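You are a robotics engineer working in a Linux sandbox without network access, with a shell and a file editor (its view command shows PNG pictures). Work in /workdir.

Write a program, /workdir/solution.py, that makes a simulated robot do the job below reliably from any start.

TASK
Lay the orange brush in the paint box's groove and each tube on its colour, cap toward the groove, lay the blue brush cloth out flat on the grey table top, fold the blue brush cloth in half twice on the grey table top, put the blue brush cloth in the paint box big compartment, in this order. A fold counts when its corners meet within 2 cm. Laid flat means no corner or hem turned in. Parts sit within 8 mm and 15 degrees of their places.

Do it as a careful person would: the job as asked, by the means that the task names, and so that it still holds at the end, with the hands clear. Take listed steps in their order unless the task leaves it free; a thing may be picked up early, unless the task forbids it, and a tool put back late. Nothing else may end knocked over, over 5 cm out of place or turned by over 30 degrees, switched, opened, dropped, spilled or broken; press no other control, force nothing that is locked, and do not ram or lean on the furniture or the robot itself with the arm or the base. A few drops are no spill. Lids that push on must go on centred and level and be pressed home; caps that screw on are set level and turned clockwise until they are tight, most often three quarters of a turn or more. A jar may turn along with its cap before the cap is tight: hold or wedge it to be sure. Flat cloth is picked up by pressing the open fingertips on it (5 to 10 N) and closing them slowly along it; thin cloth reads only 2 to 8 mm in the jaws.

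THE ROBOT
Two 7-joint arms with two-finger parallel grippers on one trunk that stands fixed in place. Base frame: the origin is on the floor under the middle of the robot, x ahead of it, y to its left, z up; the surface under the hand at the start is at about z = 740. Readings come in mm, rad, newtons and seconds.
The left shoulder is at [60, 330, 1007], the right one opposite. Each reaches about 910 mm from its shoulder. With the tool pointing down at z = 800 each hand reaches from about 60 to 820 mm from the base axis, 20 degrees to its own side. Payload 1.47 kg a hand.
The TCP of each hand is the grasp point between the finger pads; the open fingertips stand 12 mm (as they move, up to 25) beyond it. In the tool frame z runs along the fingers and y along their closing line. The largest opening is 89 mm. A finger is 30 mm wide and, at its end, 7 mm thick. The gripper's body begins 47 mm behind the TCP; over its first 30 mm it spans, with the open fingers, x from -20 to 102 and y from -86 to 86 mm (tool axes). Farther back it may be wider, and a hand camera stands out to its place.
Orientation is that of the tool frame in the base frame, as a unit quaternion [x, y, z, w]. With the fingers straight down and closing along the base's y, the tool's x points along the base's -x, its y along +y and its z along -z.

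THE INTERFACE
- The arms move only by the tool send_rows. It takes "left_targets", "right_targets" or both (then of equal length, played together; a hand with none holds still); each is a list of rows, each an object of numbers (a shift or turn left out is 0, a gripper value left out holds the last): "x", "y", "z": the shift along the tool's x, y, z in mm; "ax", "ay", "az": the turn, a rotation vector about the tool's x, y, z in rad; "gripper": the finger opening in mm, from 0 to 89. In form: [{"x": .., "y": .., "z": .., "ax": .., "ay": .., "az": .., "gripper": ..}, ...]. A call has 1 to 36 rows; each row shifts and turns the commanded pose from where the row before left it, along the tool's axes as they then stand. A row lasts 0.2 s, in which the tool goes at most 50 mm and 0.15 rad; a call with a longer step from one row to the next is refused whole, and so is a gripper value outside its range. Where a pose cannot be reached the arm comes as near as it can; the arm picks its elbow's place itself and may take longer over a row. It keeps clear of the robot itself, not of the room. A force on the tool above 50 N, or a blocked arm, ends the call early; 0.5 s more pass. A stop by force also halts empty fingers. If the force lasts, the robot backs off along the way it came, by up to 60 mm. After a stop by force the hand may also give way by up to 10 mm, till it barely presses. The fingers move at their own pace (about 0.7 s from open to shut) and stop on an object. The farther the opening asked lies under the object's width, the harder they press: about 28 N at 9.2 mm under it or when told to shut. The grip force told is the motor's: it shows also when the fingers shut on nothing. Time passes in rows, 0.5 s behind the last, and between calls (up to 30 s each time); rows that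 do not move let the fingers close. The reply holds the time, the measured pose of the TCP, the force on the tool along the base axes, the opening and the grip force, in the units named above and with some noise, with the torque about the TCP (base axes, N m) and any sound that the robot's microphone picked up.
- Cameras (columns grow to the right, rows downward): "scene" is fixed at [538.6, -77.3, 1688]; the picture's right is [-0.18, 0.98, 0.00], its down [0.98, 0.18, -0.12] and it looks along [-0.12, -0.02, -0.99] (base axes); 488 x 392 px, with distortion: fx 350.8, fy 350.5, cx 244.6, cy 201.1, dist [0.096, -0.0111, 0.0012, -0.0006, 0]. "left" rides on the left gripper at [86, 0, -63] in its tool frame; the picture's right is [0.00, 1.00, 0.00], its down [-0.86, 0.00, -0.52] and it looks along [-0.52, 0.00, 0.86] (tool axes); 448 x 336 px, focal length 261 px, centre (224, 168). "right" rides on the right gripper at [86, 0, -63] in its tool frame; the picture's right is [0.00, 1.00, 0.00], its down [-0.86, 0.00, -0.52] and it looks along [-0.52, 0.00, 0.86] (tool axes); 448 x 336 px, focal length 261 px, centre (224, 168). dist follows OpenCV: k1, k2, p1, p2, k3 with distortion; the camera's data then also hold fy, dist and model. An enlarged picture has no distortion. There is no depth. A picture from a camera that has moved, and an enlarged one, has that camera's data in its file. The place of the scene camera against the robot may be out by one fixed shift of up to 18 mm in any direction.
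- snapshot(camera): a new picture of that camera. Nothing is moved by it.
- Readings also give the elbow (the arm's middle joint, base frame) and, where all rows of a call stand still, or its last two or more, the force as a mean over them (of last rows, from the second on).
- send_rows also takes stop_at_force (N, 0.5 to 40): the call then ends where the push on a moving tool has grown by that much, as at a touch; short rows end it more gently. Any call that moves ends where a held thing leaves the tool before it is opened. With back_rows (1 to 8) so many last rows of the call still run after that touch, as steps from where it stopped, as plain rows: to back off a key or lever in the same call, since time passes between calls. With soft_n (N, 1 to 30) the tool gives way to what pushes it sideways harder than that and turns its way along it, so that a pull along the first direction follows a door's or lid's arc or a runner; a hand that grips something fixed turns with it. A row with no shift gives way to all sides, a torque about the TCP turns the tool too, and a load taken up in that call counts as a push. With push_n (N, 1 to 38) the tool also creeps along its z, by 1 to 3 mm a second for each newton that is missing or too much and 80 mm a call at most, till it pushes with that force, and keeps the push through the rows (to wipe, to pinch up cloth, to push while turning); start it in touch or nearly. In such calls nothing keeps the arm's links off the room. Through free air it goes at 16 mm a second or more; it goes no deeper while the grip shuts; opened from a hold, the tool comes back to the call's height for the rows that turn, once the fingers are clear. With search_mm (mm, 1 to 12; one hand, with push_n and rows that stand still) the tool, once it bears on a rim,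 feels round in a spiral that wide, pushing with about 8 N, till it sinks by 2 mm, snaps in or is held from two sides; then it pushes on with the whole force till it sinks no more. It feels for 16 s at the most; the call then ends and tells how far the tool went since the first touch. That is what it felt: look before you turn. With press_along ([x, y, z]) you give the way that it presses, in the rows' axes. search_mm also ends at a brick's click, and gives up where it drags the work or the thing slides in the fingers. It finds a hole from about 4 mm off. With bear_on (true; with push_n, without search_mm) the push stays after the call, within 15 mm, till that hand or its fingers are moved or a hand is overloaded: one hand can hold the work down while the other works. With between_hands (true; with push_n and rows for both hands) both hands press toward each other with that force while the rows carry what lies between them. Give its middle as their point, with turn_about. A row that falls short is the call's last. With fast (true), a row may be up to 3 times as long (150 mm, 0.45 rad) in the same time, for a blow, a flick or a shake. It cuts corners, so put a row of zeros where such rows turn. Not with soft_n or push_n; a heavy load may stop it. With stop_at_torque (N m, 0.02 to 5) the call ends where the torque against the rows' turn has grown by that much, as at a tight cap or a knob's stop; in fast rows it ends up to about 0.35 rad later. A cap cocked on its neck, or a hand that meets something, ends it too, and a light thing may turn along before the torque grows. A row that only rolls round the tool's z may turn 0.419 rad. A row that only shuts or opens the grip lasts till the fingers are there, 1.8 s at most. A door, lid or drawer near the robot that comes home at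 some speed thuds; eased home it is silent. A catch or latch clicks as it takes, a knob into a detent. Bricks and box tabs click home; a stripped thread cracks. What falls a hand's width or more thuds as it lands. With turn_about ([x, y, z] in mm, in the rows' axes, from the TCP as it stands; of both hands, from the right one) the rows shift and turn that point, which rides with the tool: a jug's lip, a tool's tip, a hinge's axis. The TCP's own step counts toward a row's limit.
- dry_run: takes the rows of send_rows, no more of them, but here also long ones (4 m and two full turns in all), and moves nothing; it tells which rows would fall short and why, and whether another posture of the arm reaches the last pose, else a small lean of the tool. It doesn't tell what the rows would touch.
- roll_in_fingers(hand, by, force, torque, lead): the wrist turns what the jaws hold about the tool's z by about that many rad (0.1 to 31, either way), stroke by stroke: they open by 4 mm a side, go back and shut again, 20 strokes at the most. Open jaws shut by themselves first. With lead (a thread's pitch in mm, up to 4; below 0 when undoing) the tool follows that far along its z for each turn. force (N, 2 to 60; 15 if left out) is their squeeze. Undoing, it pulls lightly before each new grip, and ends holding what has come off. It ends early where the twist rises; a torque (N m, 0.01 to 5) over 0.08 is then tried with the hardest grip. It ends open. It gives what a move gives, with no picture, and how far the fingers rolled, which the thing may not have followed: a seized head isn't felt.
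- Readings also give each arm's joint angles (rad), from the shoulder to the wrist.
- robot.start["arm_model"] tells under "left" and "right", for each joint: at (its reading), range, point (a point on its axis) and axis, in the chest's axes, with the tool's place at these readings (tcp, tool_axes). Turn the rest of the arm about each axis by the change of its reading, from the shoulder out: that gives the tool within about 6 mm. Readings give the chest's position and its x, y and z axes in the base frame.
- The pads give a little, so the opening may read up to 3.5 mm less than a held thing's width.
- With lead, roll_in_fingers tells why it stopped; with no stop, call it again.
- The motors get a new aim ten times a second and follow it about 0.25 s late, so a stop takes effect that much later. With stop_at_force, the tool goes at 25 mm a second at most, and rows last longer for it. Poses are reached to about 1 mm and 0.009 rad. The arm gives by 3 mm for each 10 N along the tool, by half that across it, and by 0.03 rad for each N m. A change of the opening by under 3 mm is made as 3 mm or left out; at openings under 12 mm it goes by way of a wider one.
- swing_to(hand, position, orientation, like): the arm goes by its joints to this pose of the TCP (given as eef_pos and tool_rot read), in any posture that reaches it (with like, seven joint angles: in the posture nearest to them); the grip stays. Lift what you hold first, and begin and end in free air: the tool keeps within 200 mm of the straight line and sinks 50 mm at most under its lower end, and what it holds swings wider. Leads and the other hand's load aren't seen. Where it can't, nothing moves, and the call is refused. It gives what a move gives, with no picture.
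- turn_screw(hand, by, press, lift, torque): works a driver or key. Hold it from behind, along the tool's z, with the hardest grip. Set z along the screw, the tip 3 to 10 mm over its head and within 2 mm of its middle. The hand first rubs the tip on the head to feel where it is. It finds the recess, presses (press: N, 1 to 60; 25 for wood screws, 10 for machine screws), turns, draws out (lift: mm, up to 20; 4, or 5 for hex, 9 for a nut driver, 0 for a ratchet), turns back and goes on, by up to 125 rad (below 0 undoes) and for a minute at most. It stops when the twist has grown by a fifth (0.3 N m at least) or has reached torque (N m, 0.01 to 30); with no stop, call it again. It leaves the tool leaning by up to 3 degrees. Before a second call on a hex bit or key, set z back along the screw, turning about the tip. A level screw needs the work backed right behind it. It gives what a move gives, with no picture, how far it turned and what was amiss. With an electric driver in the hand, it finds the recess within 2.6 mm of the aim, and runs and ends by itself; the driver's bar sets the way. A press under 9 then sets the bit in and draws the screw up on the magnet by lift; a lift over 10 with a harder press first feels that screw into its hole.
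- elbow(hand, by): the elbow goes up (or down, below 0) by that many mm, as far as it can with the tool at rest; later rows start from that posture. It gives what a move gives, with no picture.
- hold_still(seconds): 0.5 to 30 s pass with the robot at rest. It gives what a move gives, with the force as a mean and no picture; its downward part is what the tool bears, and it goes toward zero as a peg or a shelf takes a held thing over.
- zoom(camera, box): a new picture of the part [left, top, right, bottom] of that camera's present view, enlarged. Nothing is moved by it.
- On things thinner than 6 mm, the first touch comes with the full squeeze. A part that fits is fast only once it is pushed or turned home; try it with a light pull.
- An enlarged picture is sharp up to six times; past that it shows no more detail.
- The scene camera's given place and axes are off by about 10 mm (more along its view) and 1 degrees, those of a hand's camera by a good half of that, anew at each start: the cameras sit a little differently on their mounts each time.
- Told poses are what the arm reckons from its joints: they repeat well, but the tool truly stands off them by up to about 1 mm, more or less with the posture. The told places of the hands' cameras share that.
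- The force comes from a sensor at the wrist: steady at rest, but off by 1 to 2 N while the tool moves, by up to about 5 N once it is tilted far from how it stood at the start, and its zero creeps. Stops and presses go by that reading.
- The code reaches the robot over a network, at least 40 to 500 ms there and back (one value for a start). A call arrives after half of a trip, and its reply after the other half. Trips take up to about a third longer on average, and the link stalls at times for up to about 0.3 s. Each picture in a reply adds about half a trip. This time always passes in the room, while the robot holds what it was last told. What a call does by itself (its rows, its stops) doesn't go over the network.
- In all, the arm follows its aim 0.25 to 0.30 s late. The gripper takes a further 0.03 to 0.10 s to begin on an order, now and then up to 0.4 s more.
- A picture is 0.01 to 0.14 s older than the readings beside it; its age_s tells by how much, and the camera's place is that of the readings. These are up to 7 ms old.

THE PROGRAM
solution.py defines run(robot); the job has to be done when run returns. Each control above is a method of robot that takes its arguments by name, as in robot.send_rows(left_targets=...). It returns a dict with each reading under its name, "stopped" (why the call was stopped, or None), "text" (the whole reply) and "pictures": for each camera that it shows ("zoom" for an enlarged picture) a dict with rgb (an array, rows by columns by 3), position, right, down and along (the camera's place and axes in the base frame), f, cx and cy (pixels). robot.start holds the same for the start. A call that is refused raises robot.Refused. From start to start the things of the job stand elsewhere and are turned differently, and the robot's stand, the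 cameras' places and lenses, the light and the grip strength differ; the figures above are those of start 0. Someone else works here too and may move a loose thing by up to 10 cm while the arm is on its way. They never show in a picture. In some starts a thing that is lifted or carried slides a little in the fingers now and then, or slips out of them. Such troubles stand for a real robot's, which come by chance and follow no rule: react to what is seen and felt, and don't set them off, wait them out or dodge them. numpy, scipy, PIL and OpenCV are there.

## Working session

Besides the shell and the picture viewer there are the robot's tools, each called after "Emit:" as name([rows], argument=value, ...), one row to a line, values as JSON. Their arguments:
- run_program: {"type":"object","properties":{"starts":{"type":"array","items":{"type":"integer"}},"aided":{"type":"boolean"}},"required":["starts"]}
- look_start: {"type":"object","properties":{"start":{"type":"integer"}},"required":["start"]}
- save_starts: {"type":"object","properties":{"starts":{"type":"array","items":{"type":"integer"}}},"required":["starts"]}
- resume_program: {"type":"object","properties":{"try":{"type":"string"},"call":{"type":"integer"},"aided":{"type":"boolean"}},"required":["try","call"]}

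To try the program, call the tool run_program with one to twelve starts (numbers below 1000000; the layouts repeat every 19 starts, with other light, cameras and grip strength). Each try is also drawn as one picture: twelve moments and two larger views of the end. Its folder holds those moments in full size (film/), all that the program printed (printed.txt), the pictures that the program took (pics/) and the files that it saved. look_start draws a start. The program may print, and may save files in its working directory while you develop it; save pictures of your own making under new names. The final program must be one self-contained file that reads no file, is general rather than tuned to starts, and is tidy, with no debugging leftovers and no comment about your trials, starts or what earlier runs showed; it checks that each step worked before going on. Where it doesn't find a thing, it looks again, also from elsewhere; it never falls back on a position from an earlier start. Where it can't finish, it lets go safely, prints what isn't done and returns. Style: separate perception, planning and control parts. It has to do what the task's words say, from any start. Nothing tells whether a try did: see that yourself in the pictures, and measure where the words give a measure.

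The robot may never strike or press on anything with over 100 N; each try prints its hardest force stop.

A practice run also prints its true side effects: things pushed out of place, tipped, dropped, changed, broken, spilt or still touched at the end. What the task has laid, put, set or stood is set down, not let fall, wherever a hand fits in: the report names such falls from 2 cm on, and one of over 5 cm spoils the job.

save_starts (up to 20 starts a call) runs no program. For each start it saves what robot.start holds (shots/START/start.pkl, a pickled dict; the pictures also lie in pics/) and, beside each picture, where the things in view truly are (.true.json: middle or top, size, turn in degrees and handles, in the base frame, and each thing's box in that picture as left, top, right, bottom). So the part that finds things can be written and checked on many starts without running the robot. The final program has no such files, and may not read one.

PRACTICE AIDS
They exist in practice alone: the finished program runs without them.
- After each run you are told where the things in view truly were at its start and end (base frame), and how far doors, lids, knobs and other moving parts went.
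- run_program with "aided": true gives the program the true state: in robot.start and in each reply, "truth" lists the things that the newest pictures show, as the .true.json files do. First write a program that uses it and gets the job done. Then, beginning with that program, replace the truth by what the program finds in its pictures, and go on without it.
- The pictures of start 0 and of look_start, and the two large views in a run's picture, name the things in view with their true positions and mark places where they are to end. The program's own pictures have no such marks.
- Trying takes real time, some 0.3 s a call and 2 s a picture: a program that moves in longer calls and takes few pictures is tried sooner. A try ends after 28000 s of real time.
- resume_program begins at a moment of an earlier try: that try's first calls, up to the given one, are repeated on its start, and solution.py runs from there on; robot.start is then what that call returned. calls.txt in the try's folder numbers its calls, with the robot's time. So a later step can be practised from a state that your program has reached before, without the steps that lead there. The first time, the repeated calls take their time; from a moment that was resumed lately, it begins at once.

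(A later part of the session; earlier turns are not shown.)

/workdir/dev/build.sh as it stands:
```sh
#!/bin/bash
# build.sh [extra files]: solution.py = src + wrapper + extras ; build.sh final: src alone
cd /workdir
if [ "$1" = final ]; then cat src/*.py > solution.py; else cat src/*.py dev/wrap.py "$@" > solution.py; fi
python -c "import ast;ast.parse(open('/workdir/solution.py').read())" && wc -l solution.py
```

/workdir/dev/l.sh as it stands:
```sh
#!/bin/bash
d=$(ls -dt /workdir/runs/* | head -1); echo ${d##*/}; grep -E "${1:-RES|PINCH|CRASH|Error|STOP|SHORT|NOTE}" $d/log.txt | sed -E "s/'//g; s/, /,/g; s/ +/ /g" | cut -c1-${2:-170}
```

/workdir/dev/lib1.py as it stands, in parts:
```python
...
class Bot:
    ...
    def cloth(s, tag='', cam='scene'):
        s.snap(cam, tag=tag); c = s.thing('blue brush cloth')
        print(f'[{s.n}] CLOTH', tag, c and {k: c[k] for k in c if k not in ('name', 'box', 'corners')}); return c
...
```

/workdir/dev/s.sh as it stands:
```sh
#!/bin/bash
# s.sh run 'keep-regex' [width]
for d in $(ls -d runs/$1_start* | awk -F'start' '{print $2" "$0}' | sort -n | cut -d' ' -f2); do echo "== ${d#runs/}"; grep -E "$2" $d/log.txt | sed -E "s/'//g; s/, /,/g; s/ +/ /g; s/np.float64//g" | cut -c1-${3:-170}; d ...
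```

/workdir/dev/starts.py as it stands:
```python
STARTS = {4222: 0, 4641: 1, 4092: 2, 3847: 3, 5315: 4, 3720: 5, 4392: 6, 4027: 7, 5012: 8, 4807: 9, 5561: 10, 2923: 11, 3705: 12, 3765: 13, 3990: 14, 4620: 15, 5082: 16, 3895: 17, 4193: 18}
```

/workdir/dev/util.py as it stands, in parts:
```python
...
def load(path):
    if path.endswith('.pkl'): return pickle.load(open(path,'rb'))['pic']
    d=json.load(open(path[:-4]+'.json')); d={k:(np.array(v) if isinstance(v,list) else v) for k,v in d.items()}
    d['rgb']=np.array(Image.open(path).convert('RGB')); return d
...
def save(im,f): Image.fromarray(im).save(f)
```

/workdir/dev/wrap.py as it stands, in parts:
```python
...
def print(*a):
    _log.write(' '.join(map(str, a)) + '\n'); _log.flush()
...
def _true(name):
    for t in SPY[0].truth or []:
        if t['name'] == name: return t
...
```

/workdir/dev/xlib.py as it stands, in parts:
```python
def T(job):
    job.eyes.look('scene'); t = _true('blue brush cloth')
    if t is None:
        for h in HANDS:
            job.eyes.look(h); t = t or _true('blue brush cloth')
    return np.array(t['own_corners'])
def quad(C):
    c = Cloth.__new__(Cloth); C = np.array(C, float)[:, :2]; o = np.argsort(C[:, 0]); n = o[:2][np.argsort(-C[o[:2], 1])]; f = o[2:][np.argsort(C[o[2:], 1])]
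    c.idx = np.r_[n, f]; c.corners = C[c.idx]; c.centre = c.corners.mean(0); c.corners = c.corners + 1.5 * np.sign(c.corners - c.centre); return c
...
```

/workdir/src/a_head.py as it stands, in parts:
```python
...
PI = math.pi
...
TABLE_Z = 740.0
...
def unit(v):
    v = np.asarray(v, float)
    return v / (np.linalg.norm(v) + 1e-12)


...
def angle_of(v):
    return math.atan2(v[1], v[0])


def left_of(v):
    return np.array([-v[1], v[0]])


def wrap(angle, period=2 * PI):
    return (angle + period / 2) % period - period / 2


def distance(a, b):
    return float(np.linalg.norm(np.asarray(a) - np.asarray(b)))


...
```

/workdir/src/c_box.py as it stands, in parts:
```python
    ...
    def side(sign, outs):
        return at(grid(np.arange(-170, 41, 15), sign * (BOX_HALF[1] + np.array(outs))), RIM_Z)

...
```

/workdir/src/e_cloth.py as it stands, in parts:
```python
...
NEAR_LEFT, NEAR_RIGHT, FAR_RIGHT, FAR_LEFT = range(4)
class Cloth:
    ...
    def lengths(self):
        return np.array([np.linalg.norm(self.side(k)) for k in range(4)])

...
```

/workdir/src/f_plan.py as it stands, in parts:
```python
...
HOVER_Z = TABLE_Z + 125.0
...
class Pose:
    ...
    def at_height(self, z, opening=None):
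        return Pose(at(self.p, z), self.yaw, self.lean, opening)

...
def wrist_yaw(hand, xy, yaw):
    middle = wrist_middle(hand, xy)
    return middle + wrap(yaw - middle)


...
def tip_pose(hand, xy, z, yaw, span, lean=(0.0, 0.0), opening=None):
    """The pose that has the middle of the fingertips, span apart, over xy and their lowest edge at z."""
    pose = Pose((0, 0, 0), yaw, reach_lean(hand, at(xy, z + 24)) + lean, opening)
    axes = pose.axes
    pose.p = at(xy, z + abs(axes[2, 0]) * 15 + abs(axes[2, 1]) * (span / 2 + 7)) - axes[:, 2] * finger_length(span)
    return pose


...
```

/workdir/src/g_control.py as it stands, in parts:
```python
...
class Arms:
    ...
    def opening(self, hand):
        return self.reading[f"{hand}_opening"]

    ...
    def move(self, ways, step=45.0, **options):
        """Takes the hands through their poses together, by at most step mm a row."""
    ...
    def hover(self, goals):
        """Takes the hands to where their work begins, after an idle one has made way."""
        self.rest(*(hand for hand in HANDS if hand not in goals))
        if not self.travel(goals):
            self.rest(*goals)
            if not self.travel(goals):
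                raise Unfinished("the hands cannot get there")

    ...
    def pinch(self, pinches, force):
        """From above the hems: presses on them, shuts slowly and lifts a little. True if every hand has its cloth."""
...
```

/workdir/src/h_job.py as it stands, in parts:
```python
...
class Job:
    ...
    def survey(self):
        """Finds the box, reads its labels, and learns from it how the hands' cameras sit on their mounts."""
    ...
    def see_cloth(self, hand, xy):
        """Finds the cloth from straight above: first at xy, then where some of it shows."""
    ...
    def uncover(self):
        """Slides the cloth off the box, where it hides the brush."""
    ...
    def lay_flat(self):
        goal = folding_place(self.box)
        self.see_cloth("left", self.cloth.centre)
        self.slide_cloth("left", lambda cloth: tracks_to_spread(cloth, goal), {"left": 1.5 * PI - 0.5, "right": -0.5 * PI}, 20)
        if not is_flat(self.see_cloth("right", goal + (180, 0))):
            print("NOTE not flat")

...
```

```bash
cd /workdir && dev/l.sh 'RES|CRASH|Error' 230 | sed 's/every row is in reach/ok/' | tr '\n' ';' | cut -c1-3000; grep -l "143" runs/*/log.txt 2>/dev/null | head -0; grep -h -i -E "STOP" runs/*/log.txt runs/*/printed.txt 2>/dev/null | cut -c1-200 | sort | uniq -c | sort -rn | head
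```

```text
024_start1;RES 90 (480,-150) 0 [0,0] ok;RES 90 (480,-150) 0.06 [0,0] ok;RES 90 (480,-150) 0.12 [0,0] ok;RES 90 (480,-150) 0.2 [0,0] ok;RES 0 (480,-150) 0 [0,0] ok;RES 0 (480,-150) 0.06 [0,0] ok;RES 0 (480,-150) 0.12 [2,0] left hand would fall short: row 1 (row 1: the arm is stretched; short by 2.0 mm and 0.052 rad; another posture of the arm reaches the last pose);RES 0 (480,-150) 0.2 [4,0] left hand would fall short: row 1 (row 1: the arm is stretched; short by 2.0 mm and 0.14 rad; another posture of the arm reaches the last pose);RES 0 (480,-280) 0 [0,0] right hand would fall short: row 12 (row 12: the arm would meet the other arm; short by 5.0 mm and 0.0 rad; another posture of the arm reaches the last pose);RES 0 (480,-280) 0.06 [0,0] ok;RES 0 (480,-280) 0.12 [0,0] ok;RES 0 (480,-280) 0.2 [2,0] left hand would fall short: row 1,4 (row 1: the arm is stretched; short by 2.0 mm and 0.052 rad; no clear posture reaches the last pose from here; it does with the tool turned by [0.0,-0.524,0.087] rad a;RES 0 (480,-60) 0 [0,0] ok;RES 0 (480,-60) 0.06 [0,0] ok;RES 0 (480,-60) 0.12 [0,0] ok;RES 0 (480,-60) 0.2 [0,0] ok;RES 0 (400,-250) 0 [0,0] ok;RES 0 (400,-250) 0.06 [0,0] ok;RES 0 (400,-250) 0.12 [2,0] left hand would fall short: row 3 (row 3: the arm is stretched; short by 4.0 mm and 0.017 rad; another posture of the arm reaches the last pose);RES 0 (400,-250) 0.2 [4,0] left hand would fall short: row 1,3 (row 1: the arm is stretched; short by 1.0 mm and 0.087 rad; no clear posture reaches the last pose from here; it does with the tool turned by [-0.175,-0.192,0.035] ra;RES 0 (400,-380) 0 [0,0] left hand would fall short: row 14 (row 14: the arm would meet the other arm; short by 5.0 mm and 0.0 rad; another posture of the arm reaches the last pose);RES 0 (400,-380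) 0.06 [0,0] ok;RES 0 (400,-380) 0.12 [0,3] ok;RES 0 (400,-380) 0.2 [0,4] left hand would fall short: row 13 (row 13: the arm is stretched; short by 4.0 mm and 0.017 rad; another posture of the arm reaches the last pose) right hand would fall short: row 1 (row 1: the arm would;RES 45 (480,-150) 0 [0,0] ok;RES 45 (480,-150) 0.06 [0,0] ok;RES 45 (480,-150) 0.12 [0,0] ok;RES 45 (480,-150) 0.2 [0,0] ok;RES 180 (480,-150) 0 [0,0] left hand would fall short: row 7 (row 7: the arm would meet the other arm; short by 5.0 mm and 0.0 rad; no clear posture reaches the last pose from here; it does with the tool turned by [-0.262,0.0,0.0];RES 180 (480,-150) 0.06 [0,0] left hand would fall short: row 10 (row 10: the arm would meet the other arm; short by 4.0 mm and 0.0 rad; another posture of the arm reaches the last pose);RES 180 (480,-150) 0.12 [0,0] left hand would fall short: row 13 (row 13: the arm would meet the other arm; short by 3.0 mm and 0.0 rad; another posture of the arm reaches the last pose);RES 180 (480,-150) 0.2 [0,0] ok;
      8    STOP stopped in row 6 (left hand): the force on the tool changed by as much as was asked; the commanded pose now lies on the row's line, as far a
      4    STOP stopped in row 3 (left hand): the force on the tool passed its limit at 50 N (the readings are from after the 
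      4    STOP stopped in row 2 (right hand): the held thing left the tool; the commanded pose is now the measured one
      2    STOP stopped in row 9 (left hand): the held thing left the tool; the commanded pose is now the measured one
      2    STOP stopped in row 9 (left hand): the force on the tool changed by as much as was asked; the commanded pose now li
      2    STOP stopped in row 4 (right hand): the held thing left the tool; the commanded pose is now the measured one
      2    STOP stopped in row 4 (left hand): the held thing left the tool; the commanded pose is now the measured one
      2    STOP stopped in row 4 (left hand): the force on the tool changed by as much as was asked; the commanded pose now li
      2    STOP stopped in row 3 (left hand): the held thing left the tool; the commanded pose is now the measured one
      2    STOP stopped in row 3 (left hand): the force on the tool changed by as much as was asked; the commanded pose now li
```

```bash
cd /workdir && for f in $(grep -l "passed its limit" runs/*/log.txt runs/*/printed.txt 2>/dev/null); do echo $f; grep -B2 -m1 "passed its limit" $f | cut -c1-260; done | head -16; python - <<'EOF'
import pickle
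s=pickle.load(open('shots/0/start.pkl','rb'))
for j in s['arm_model']['left']['joints'] if 'joints' in s['arm_model']['left'] else [s['arm_model']['left']]: print(j)
EOF
```

```text
runs/007_start8/log.txt
[32] t=81.5 r [364.3, -224.7, 767.2] psi=-179 tilt=1 F=[1.3, 0.8, 6.5] o=11.2 q=[0.6, -0.0, -0.3, 2.8, -0.0, 0.4, 0.3] dt=25
[34] t=82.7 r [362.6, -226.0, 779.2] psi=-179 tilt=0 F=[0.2, 0.5, 0.6] o=10.8 q=[0.6, -0.1, -0.3, 2.8, -0.1, 0.4, 0.4] dt=7
   STOP stopped in row 22 (left hand): the force on the tool passed its limit at 53 N (the readings are from after the
runs/011_start0/log.txt
[63] t=114.7 l [347.6, 185.6, 807.2] psi=177 tilt=0 F=[0.2, 0.4, -0.7] o=29.2 q=[0.4, -0.2, 0.0, 2.8, 0.0, 0.6, 0.4] dt=6
NOTE white_above [('white', [326.0, 186.0, 785.0], -3.0, 7), ('paint', [438.0, 80.0, 753.0], -90.0, 0)]
   STOP stopped in row 3 (left hand): the force on the tool passed its limit at 50 N (the readings are from after the 
runs/011_start3/log.txt
[48] t=93.7 l [340.5, 124.5, 807.8] psi=183 tilt=0 F=[-0.3, -0.1, -0.6] o=30.0 q=[0.8, -0.1, -0.2, 2.7, -0.0, 0.6, 0.7] dt=7
NOTE black_above [('black', [326.0, 124.0, 786.0], 3.0, 8), ('paint', [438.0, 230.0, 753.0], -90.0, 0)]
   STOP stopped in row 3 (left hand): the force on the tool passed its limit at 50 N (the readings are from after the 
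runs/011_start5/log.txt
NOTE brush_over [('orange', [589.0, 180.0, 752.0], -90.0, 0), ('paint', [438.0, 180.0, 753.0], -90.0, 0)]
[28] t=58.6 l [589.3, 180.1, 798.5] psi=270 tilt=0 F=[0.0, -0.1, 0.4] o=22.9 q=[0.2, 0.5, 0.1, 1.9, -0.1, 0.8, 1.9] dt=2
   STOP stopped in row 2 (left hand): the force on the tool passed its limit at 50 N (the readings are from after the 
{'at': [0.67387, -0.31451, -0.26721, 2.1869, -0.08552, 1.26135, -2.69479], 'range': [[-3.05433, 3.05433], [-2.02458, 2.05949], [-3.05433, 3.05433], [-0.05236, 3.15905], [-3.05433, 3.05433], [-1.65806, 3.10669], [-3.05433, 3.05433]], 'point': [[60.0, 330.0, 0.0], [60.0, 330.0, 0.0], [-10.8, 386.6, 278.6], [35.5, 367.3, 294.3], [353.9, 222.6, 263.0], [353.9, 222.6, 263.0], [422.3, 189.9, 165.9]], 'axis': [[0.0, 0.0, -1.0], [0.624, 0.7814, 0.0], [0.2417, -0.193, -0.951], [0.4057, 0.9104, -0.0817], [-0.8591, 0.4103, 0.306], [0.4309, 0.9024, -0.0003], [0.0015, -0.0004, 1.0]], 'slides': [False, False, False, False, False, False, False], 'tcp': [422.1, 190.0, 16.1], 'tool_axes': [[-1.0, -0.0013, 0.0015], [-0.0013, 1.0, 0.0004], [-0.0015, 0.0004, -1.0]]}
```

View /workdir/runs/024_start1/film/01_13s.png

```text
The path /workdir/runs/024_start1/film/01_13s.png does not exist. Please provide a valid path.
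```

```bash
cd /workdir && grep -A3 -B4 -m1 "passed its limit" runs/007_start8/log.txt | cut -c1-240; ls runs/024_start1/film; python -c "
from PIL import Image;import glob
f=sorted(glob.glob('runs/024_start1/film/*'));ims=[Image.open(x) for x in (f[1],f[3])];w,h=ims[0].size
o=Image.new('RGB',(2*w,h));[o.paste(i,(k*w,0)) for k,i in enumerate(ims)];o.save('v/a.png');print(o.size)"
```

```text
[30] t=73.0 r [290.9, -219.9, 800.4] psi=-101 tilt=30 F=[0.0, 0.3, 0.1] o=60.1 q=[-0.1, -0.6, 0.4, 3.2, -1.6, -0.1, 0.5] dt=6
[31] t=76.7 r [362.3, -226.0, 765.2] psi=-179 tilt=0 F=[0.5, -0.2, -0.6] o=60.1 q=[0.6, -0.0, -0.3, 2.8, -0.0, 0.4, 0.3] dt=9
[32] t=81.5 r [364.3, -224.7, 767.2] psi=-179 tilt=1 F=[1.3, 0.8, 6.5] o=11.2 q=[0.6, -0.0, -0.3, 2.8, -0.0, 0.4, 0.3] dt=25
[34] t=82.7 r [362.6, -226.0, 779.2] psi=-179 tilt=0 F=[0.2, 0.5, 0.6] o=10.8 q=[0.6, -0.1, -0.3, 2.8, -0.1, 0.4, 0.4] dt=7
   STOP stopped in row 22 (left hand): the force on the tool passed its limit at 53 N (the readings are from after the
[35] t=87.7 r [363.3, 12.3, 793.7] psi=-177 tilt=26 F=[0.2, -0.3, -0.5] o=3.3 q=[0.9, 0.5, 0.1, 1.9, -0.3, 1.2, 1.1] dt=29
[37] t=90.1 r [364.1, 12.6, 795.6] psi=-177 tilt=27 F=[4.0, 0.7, 0.4] o=60.1 q=[0.9, 0.5, 0.1, 1.9, -0.3, 1.2, 1.1] dt=11
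[39] t=92.8 r [360.9, 53.4, 863.5] psi=-177 tilt=27 F=[0.1, 0.3, -0.1] o=60.1 q=[0.9, 0.5, 0.1, 1.7, -0.3, 1.4, 1.1] dt=7
00_0s.png
01_15s.png
02_33s.png
03_44s.png
04_55s.png
05_67s.png
06_79s.png
07_92s.png
08_105s.png
09_117s.png
10_135s.png
11_149s.png
(1280, 400)
```

View /workdir/v/a.png

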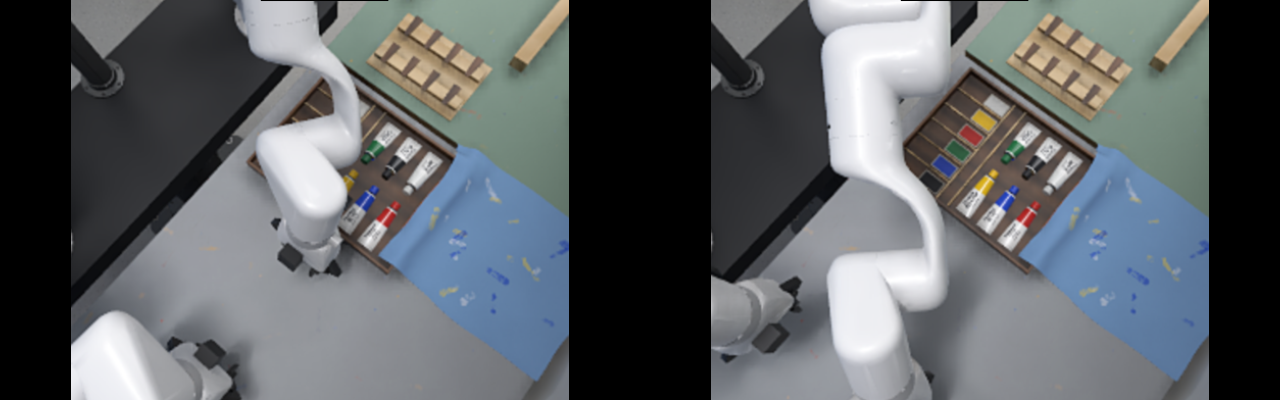

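```bash
cd /workdir && cat > dev/xm.py <<'EOF'
class Ridge:
    """Both fingers on the cloth, shutting evenly."""
    def __init__(self, hand, xy, across, opening, layers, near_yaw, rows=9, lean=(0, 0)):
        self.hand, self.held, self.inward, self.opening, self.layers, self.rows = hand, np.array(xy), across, opening, layers, rows
        self.yaw = near_yaw + wrap(angle_of(across) - PI / 2 - near_yaw, PI); self.lean = np.array(lean, float)
    def pose(self, opening, dz=0.0):
        return tip_pose(self.hand, self.held, TABLE_Z + 1 + 2 * self.layers + dz, self.yaw, self.opening, self.lean, opening=opening)
    def closing(self):
        return [self.pose(o) for o in np.r_[np.linspace(self.opening, 0, self.rows), 0, 0]]
    def has_cloth(self, o):
        print('PINCH', self.hand, self.layers, o); return True
def hang_and_lay(job, ridges, way, hang, shift, force=7, lean=0.4, drag=1.5, look=False, clear=25, out=None):
    A = job.arms
    A.hover({h: p.pose(p.opening).at_height(HOVER_Z, p.opening) for h, p in ridges.items()})
    A.pinch(ridges, force)
    def P(p, on, up, l=0.0, opening=None):
        return tip_pose(p.hand, p.held + shift + way * on, TABLE_Z + up, p.yaw, opening or 6, p.lean - way * lean * l, opening)
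    run = hang * drag
    A.move({h: [tip_pose(h, p.held, TABLE_Z + 0.6 * hang, p.yaw, 6, p.lean), P(p, -run - 30, hang + clear)] for h, p in ridges.items()}, 16)
    if look:
        D = T(job)[job.idx]; print('HANG', D.round().astype(int).tolist(), [A.opening(h) for h in ridges])
    A.move({h: [P(p, -run, hang), P(p, -0.45 * run, 0.45 * hang, 0.5), P(p, -18, 14, 1), P(p, 0, 8, 1)] for h, p in ridges.items()}, 14)
    out = out or ((3, 0, 14, 1), (10, 1, 30, 1), (22, 6, 45, 0.8), (40, 25, 45, 0.4), (40, 100, 45, 0))
    A.move({h: [P(p, on, 8 + up, l, o) for on, up, o, l in out] for h, p in ridges.items()}, 12)
def diffs(job, tag, pairs):
    D = np.array(_true('blue brush cloth')['own_corners'])[job.idx]; f = lambda a, b: ','.join(str(int(x)) for x in (D[a] - D[b]).round())
    print('RES', tag, *[f(a, b) for a, b in pairs], f'max {max(distance(a, b) for a in D for b in D):.0f}' if len(pairs) > 2 else '', 'len', job.cloth.lengths.round().astype(int).tolist())
    return D
def overview(job, xy):
    return job.see_cloth('right', np.array(xy))
def mid(c, a, b): return c.corners[[a, b]].mean(0)
def flat(job):
    job.survey(); job.uncover(); job.lay_flat(); job.idx = quad(_true('blue brush cloth')['own_corners']).idx
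def mid_fold1(job, inset, opening, force=7, spine_x=315, **k):
    c = job.cloth; way = -unit(c.side(NEAR_RIGHT) - c.side(FAR_LEFT))
    L, R = mid(c, NEAR_LEFT, FAR_LEFT), mid(c, NEAR_RIGHT, FAR_RIGHT); v = unit(R - L)
    ridges = {'left': Ridge('left', L + v * inset, way, opening, 1, 1.5 * PI), 'right': Ridge('right', R - v * inset, way, opening, 1, -0.5 * PI)}
    hang_and_lay(job, ridges, way, 163, np.array([spine_x - c.centre[0], 0]), force, **k)
    overview(job, (spine_x + 80, c.centre[1])); diffs(job, f'f1 {inset, opening, force}', ((3, 0), (2, 1)))
def mid_fold2(job, inset, opening, force=7, apart=0.0, **k):
    c = job.cloth; way = -unit(c.side(NEAR_LEFT) - c.side(FAR_RIGHT))
    N, F = mid(c, NEAR_LEFT, NEAR_RIGHT), mid(c, FAR_LEFT, FAR_RIGHT); u = unit(F - N)
    ridges = {'left': Ridge('left', F - u * inset, way, opening, 2, PI, lean=-u * apart), 'right': Ridge('right', N + u * inset, way, opening, 2, -2 * PI, lean=u * apart)}
    for h, r in ridges.items(): r.yaw = wrist_yaw(h, r.held, r.yaw)
    hang_and_lay(job, ridges, way, 133, np.array([25, 80]), force, **k)
    overview(job, c.centre + (25, 20)); diffs(job, f'f2 {inset, opening, force, apart}', ((0, 3), (1, 3), (2, 3)))
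def carry(job, kind, depth, opening, force, **k):
    c = job.cloth; way = -unit(c.side(NEAR_LEFT) - c.side(FAR_RIGHT)); N, F = c.corners[NEAR_LEFT], c.corners[FAR_LEFT]; u = unit(F - N); way = left_of(u)
    if kind == 'one': ridges = {'right': Ridge('right', (N + F) / 2 - way * depth, way, opening, 4, -PI)}
    if kind == 'along': ridges = {'right': Ridge('right', (N + F) / 2 - way * depth, u, opening, 4, -PI / 2)}
    if kind == 'two':
        ridges = {'left': Ridge('left', F - u * 20 - way * depth, way, opening, 4, PI), 'right': Ridge('right', N + u * 20 - way * depth, way, opening, 4, -2 * PI)}
        for h, r in ridges.items(): r.yaw = wrist_yaw(h, r.held, r.yaw)
    hang_and_lay(job, ridges, way, 151 - depth - 10, np.array([0, 0]), force, **k)
    overview(job, c.centre); diffs(job, f'c {kind, depth, opening, force}', ((0, 3), (1, 3), (2, 3)))
EOF
cat > dev/x7.py <<'EOF'
VAR = {0: ((22, 44), (20, 50, 9, 0), ('one', 35, 50, 10)), 1: ((22, 44), (20, 50, 9, 0), ('along', 18, 50, 10)), 2: ((22, 44), (20, 50, 9, 0), ('two', 35, 50, 10)),
       3: ((22, 44), (20, 50, 9, 0), ('along', 18, 70, 10)), 4: ((18, 50), (20, 44, 12, 0), ('one', 45, 70, 10)), 5: ((18, 50), (20, 44, 12, 0), ('along', 18, 60, 15)),
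       18: ((18, 50), (26, 50, 9, 0), ('two', 42, 60, 12)), 7: ((18, 50), (26, 50, 9, 0), ('one', 30, 50, 15)), 8: ((26, 48), (20, 60, 9, 0), ('along', 10, 60, 10)),
       9: ((26, 48), (20, 60, 9, 0), ('along', 28, 60, 10)), 10: ((26, 48), (26, 50, 12, 0.05), ('one', 25, 60, 10)), 12: ((26, 48), (26, 50, 12, 0.05), ('two', 25, 60, 10))}
def experiment(robot):
    a, b, c = VAR[STARTS[int(robot.start['left_eef_pos'][0] * 10)]]
    job = Job(robot); flat(job); mid_fold1(job, *a, look=True); mid_fold2(job, *b, look=True); carry(job, *c)
EOF
dev/build.sh dev/starts.py dev/xlib.py dev/xm.py dev/x7.py; cat > dev/r.sh <<'EOF'
#!/bin/bash
dev/s.sh $1 "${2:-RES|PINCH|CRASH|STOP|SHORT|Error}" ${3:-110} | tr '\n' ' ' | sed -E 's/== [0-9]+_start/\n/g; s/PINCH (left|right) [0-9] /o/g; s/RES//g; s/ +/ /g'; echo
EOF
chmod +x dev/r.sh
```

```text
1618 solution.py
```

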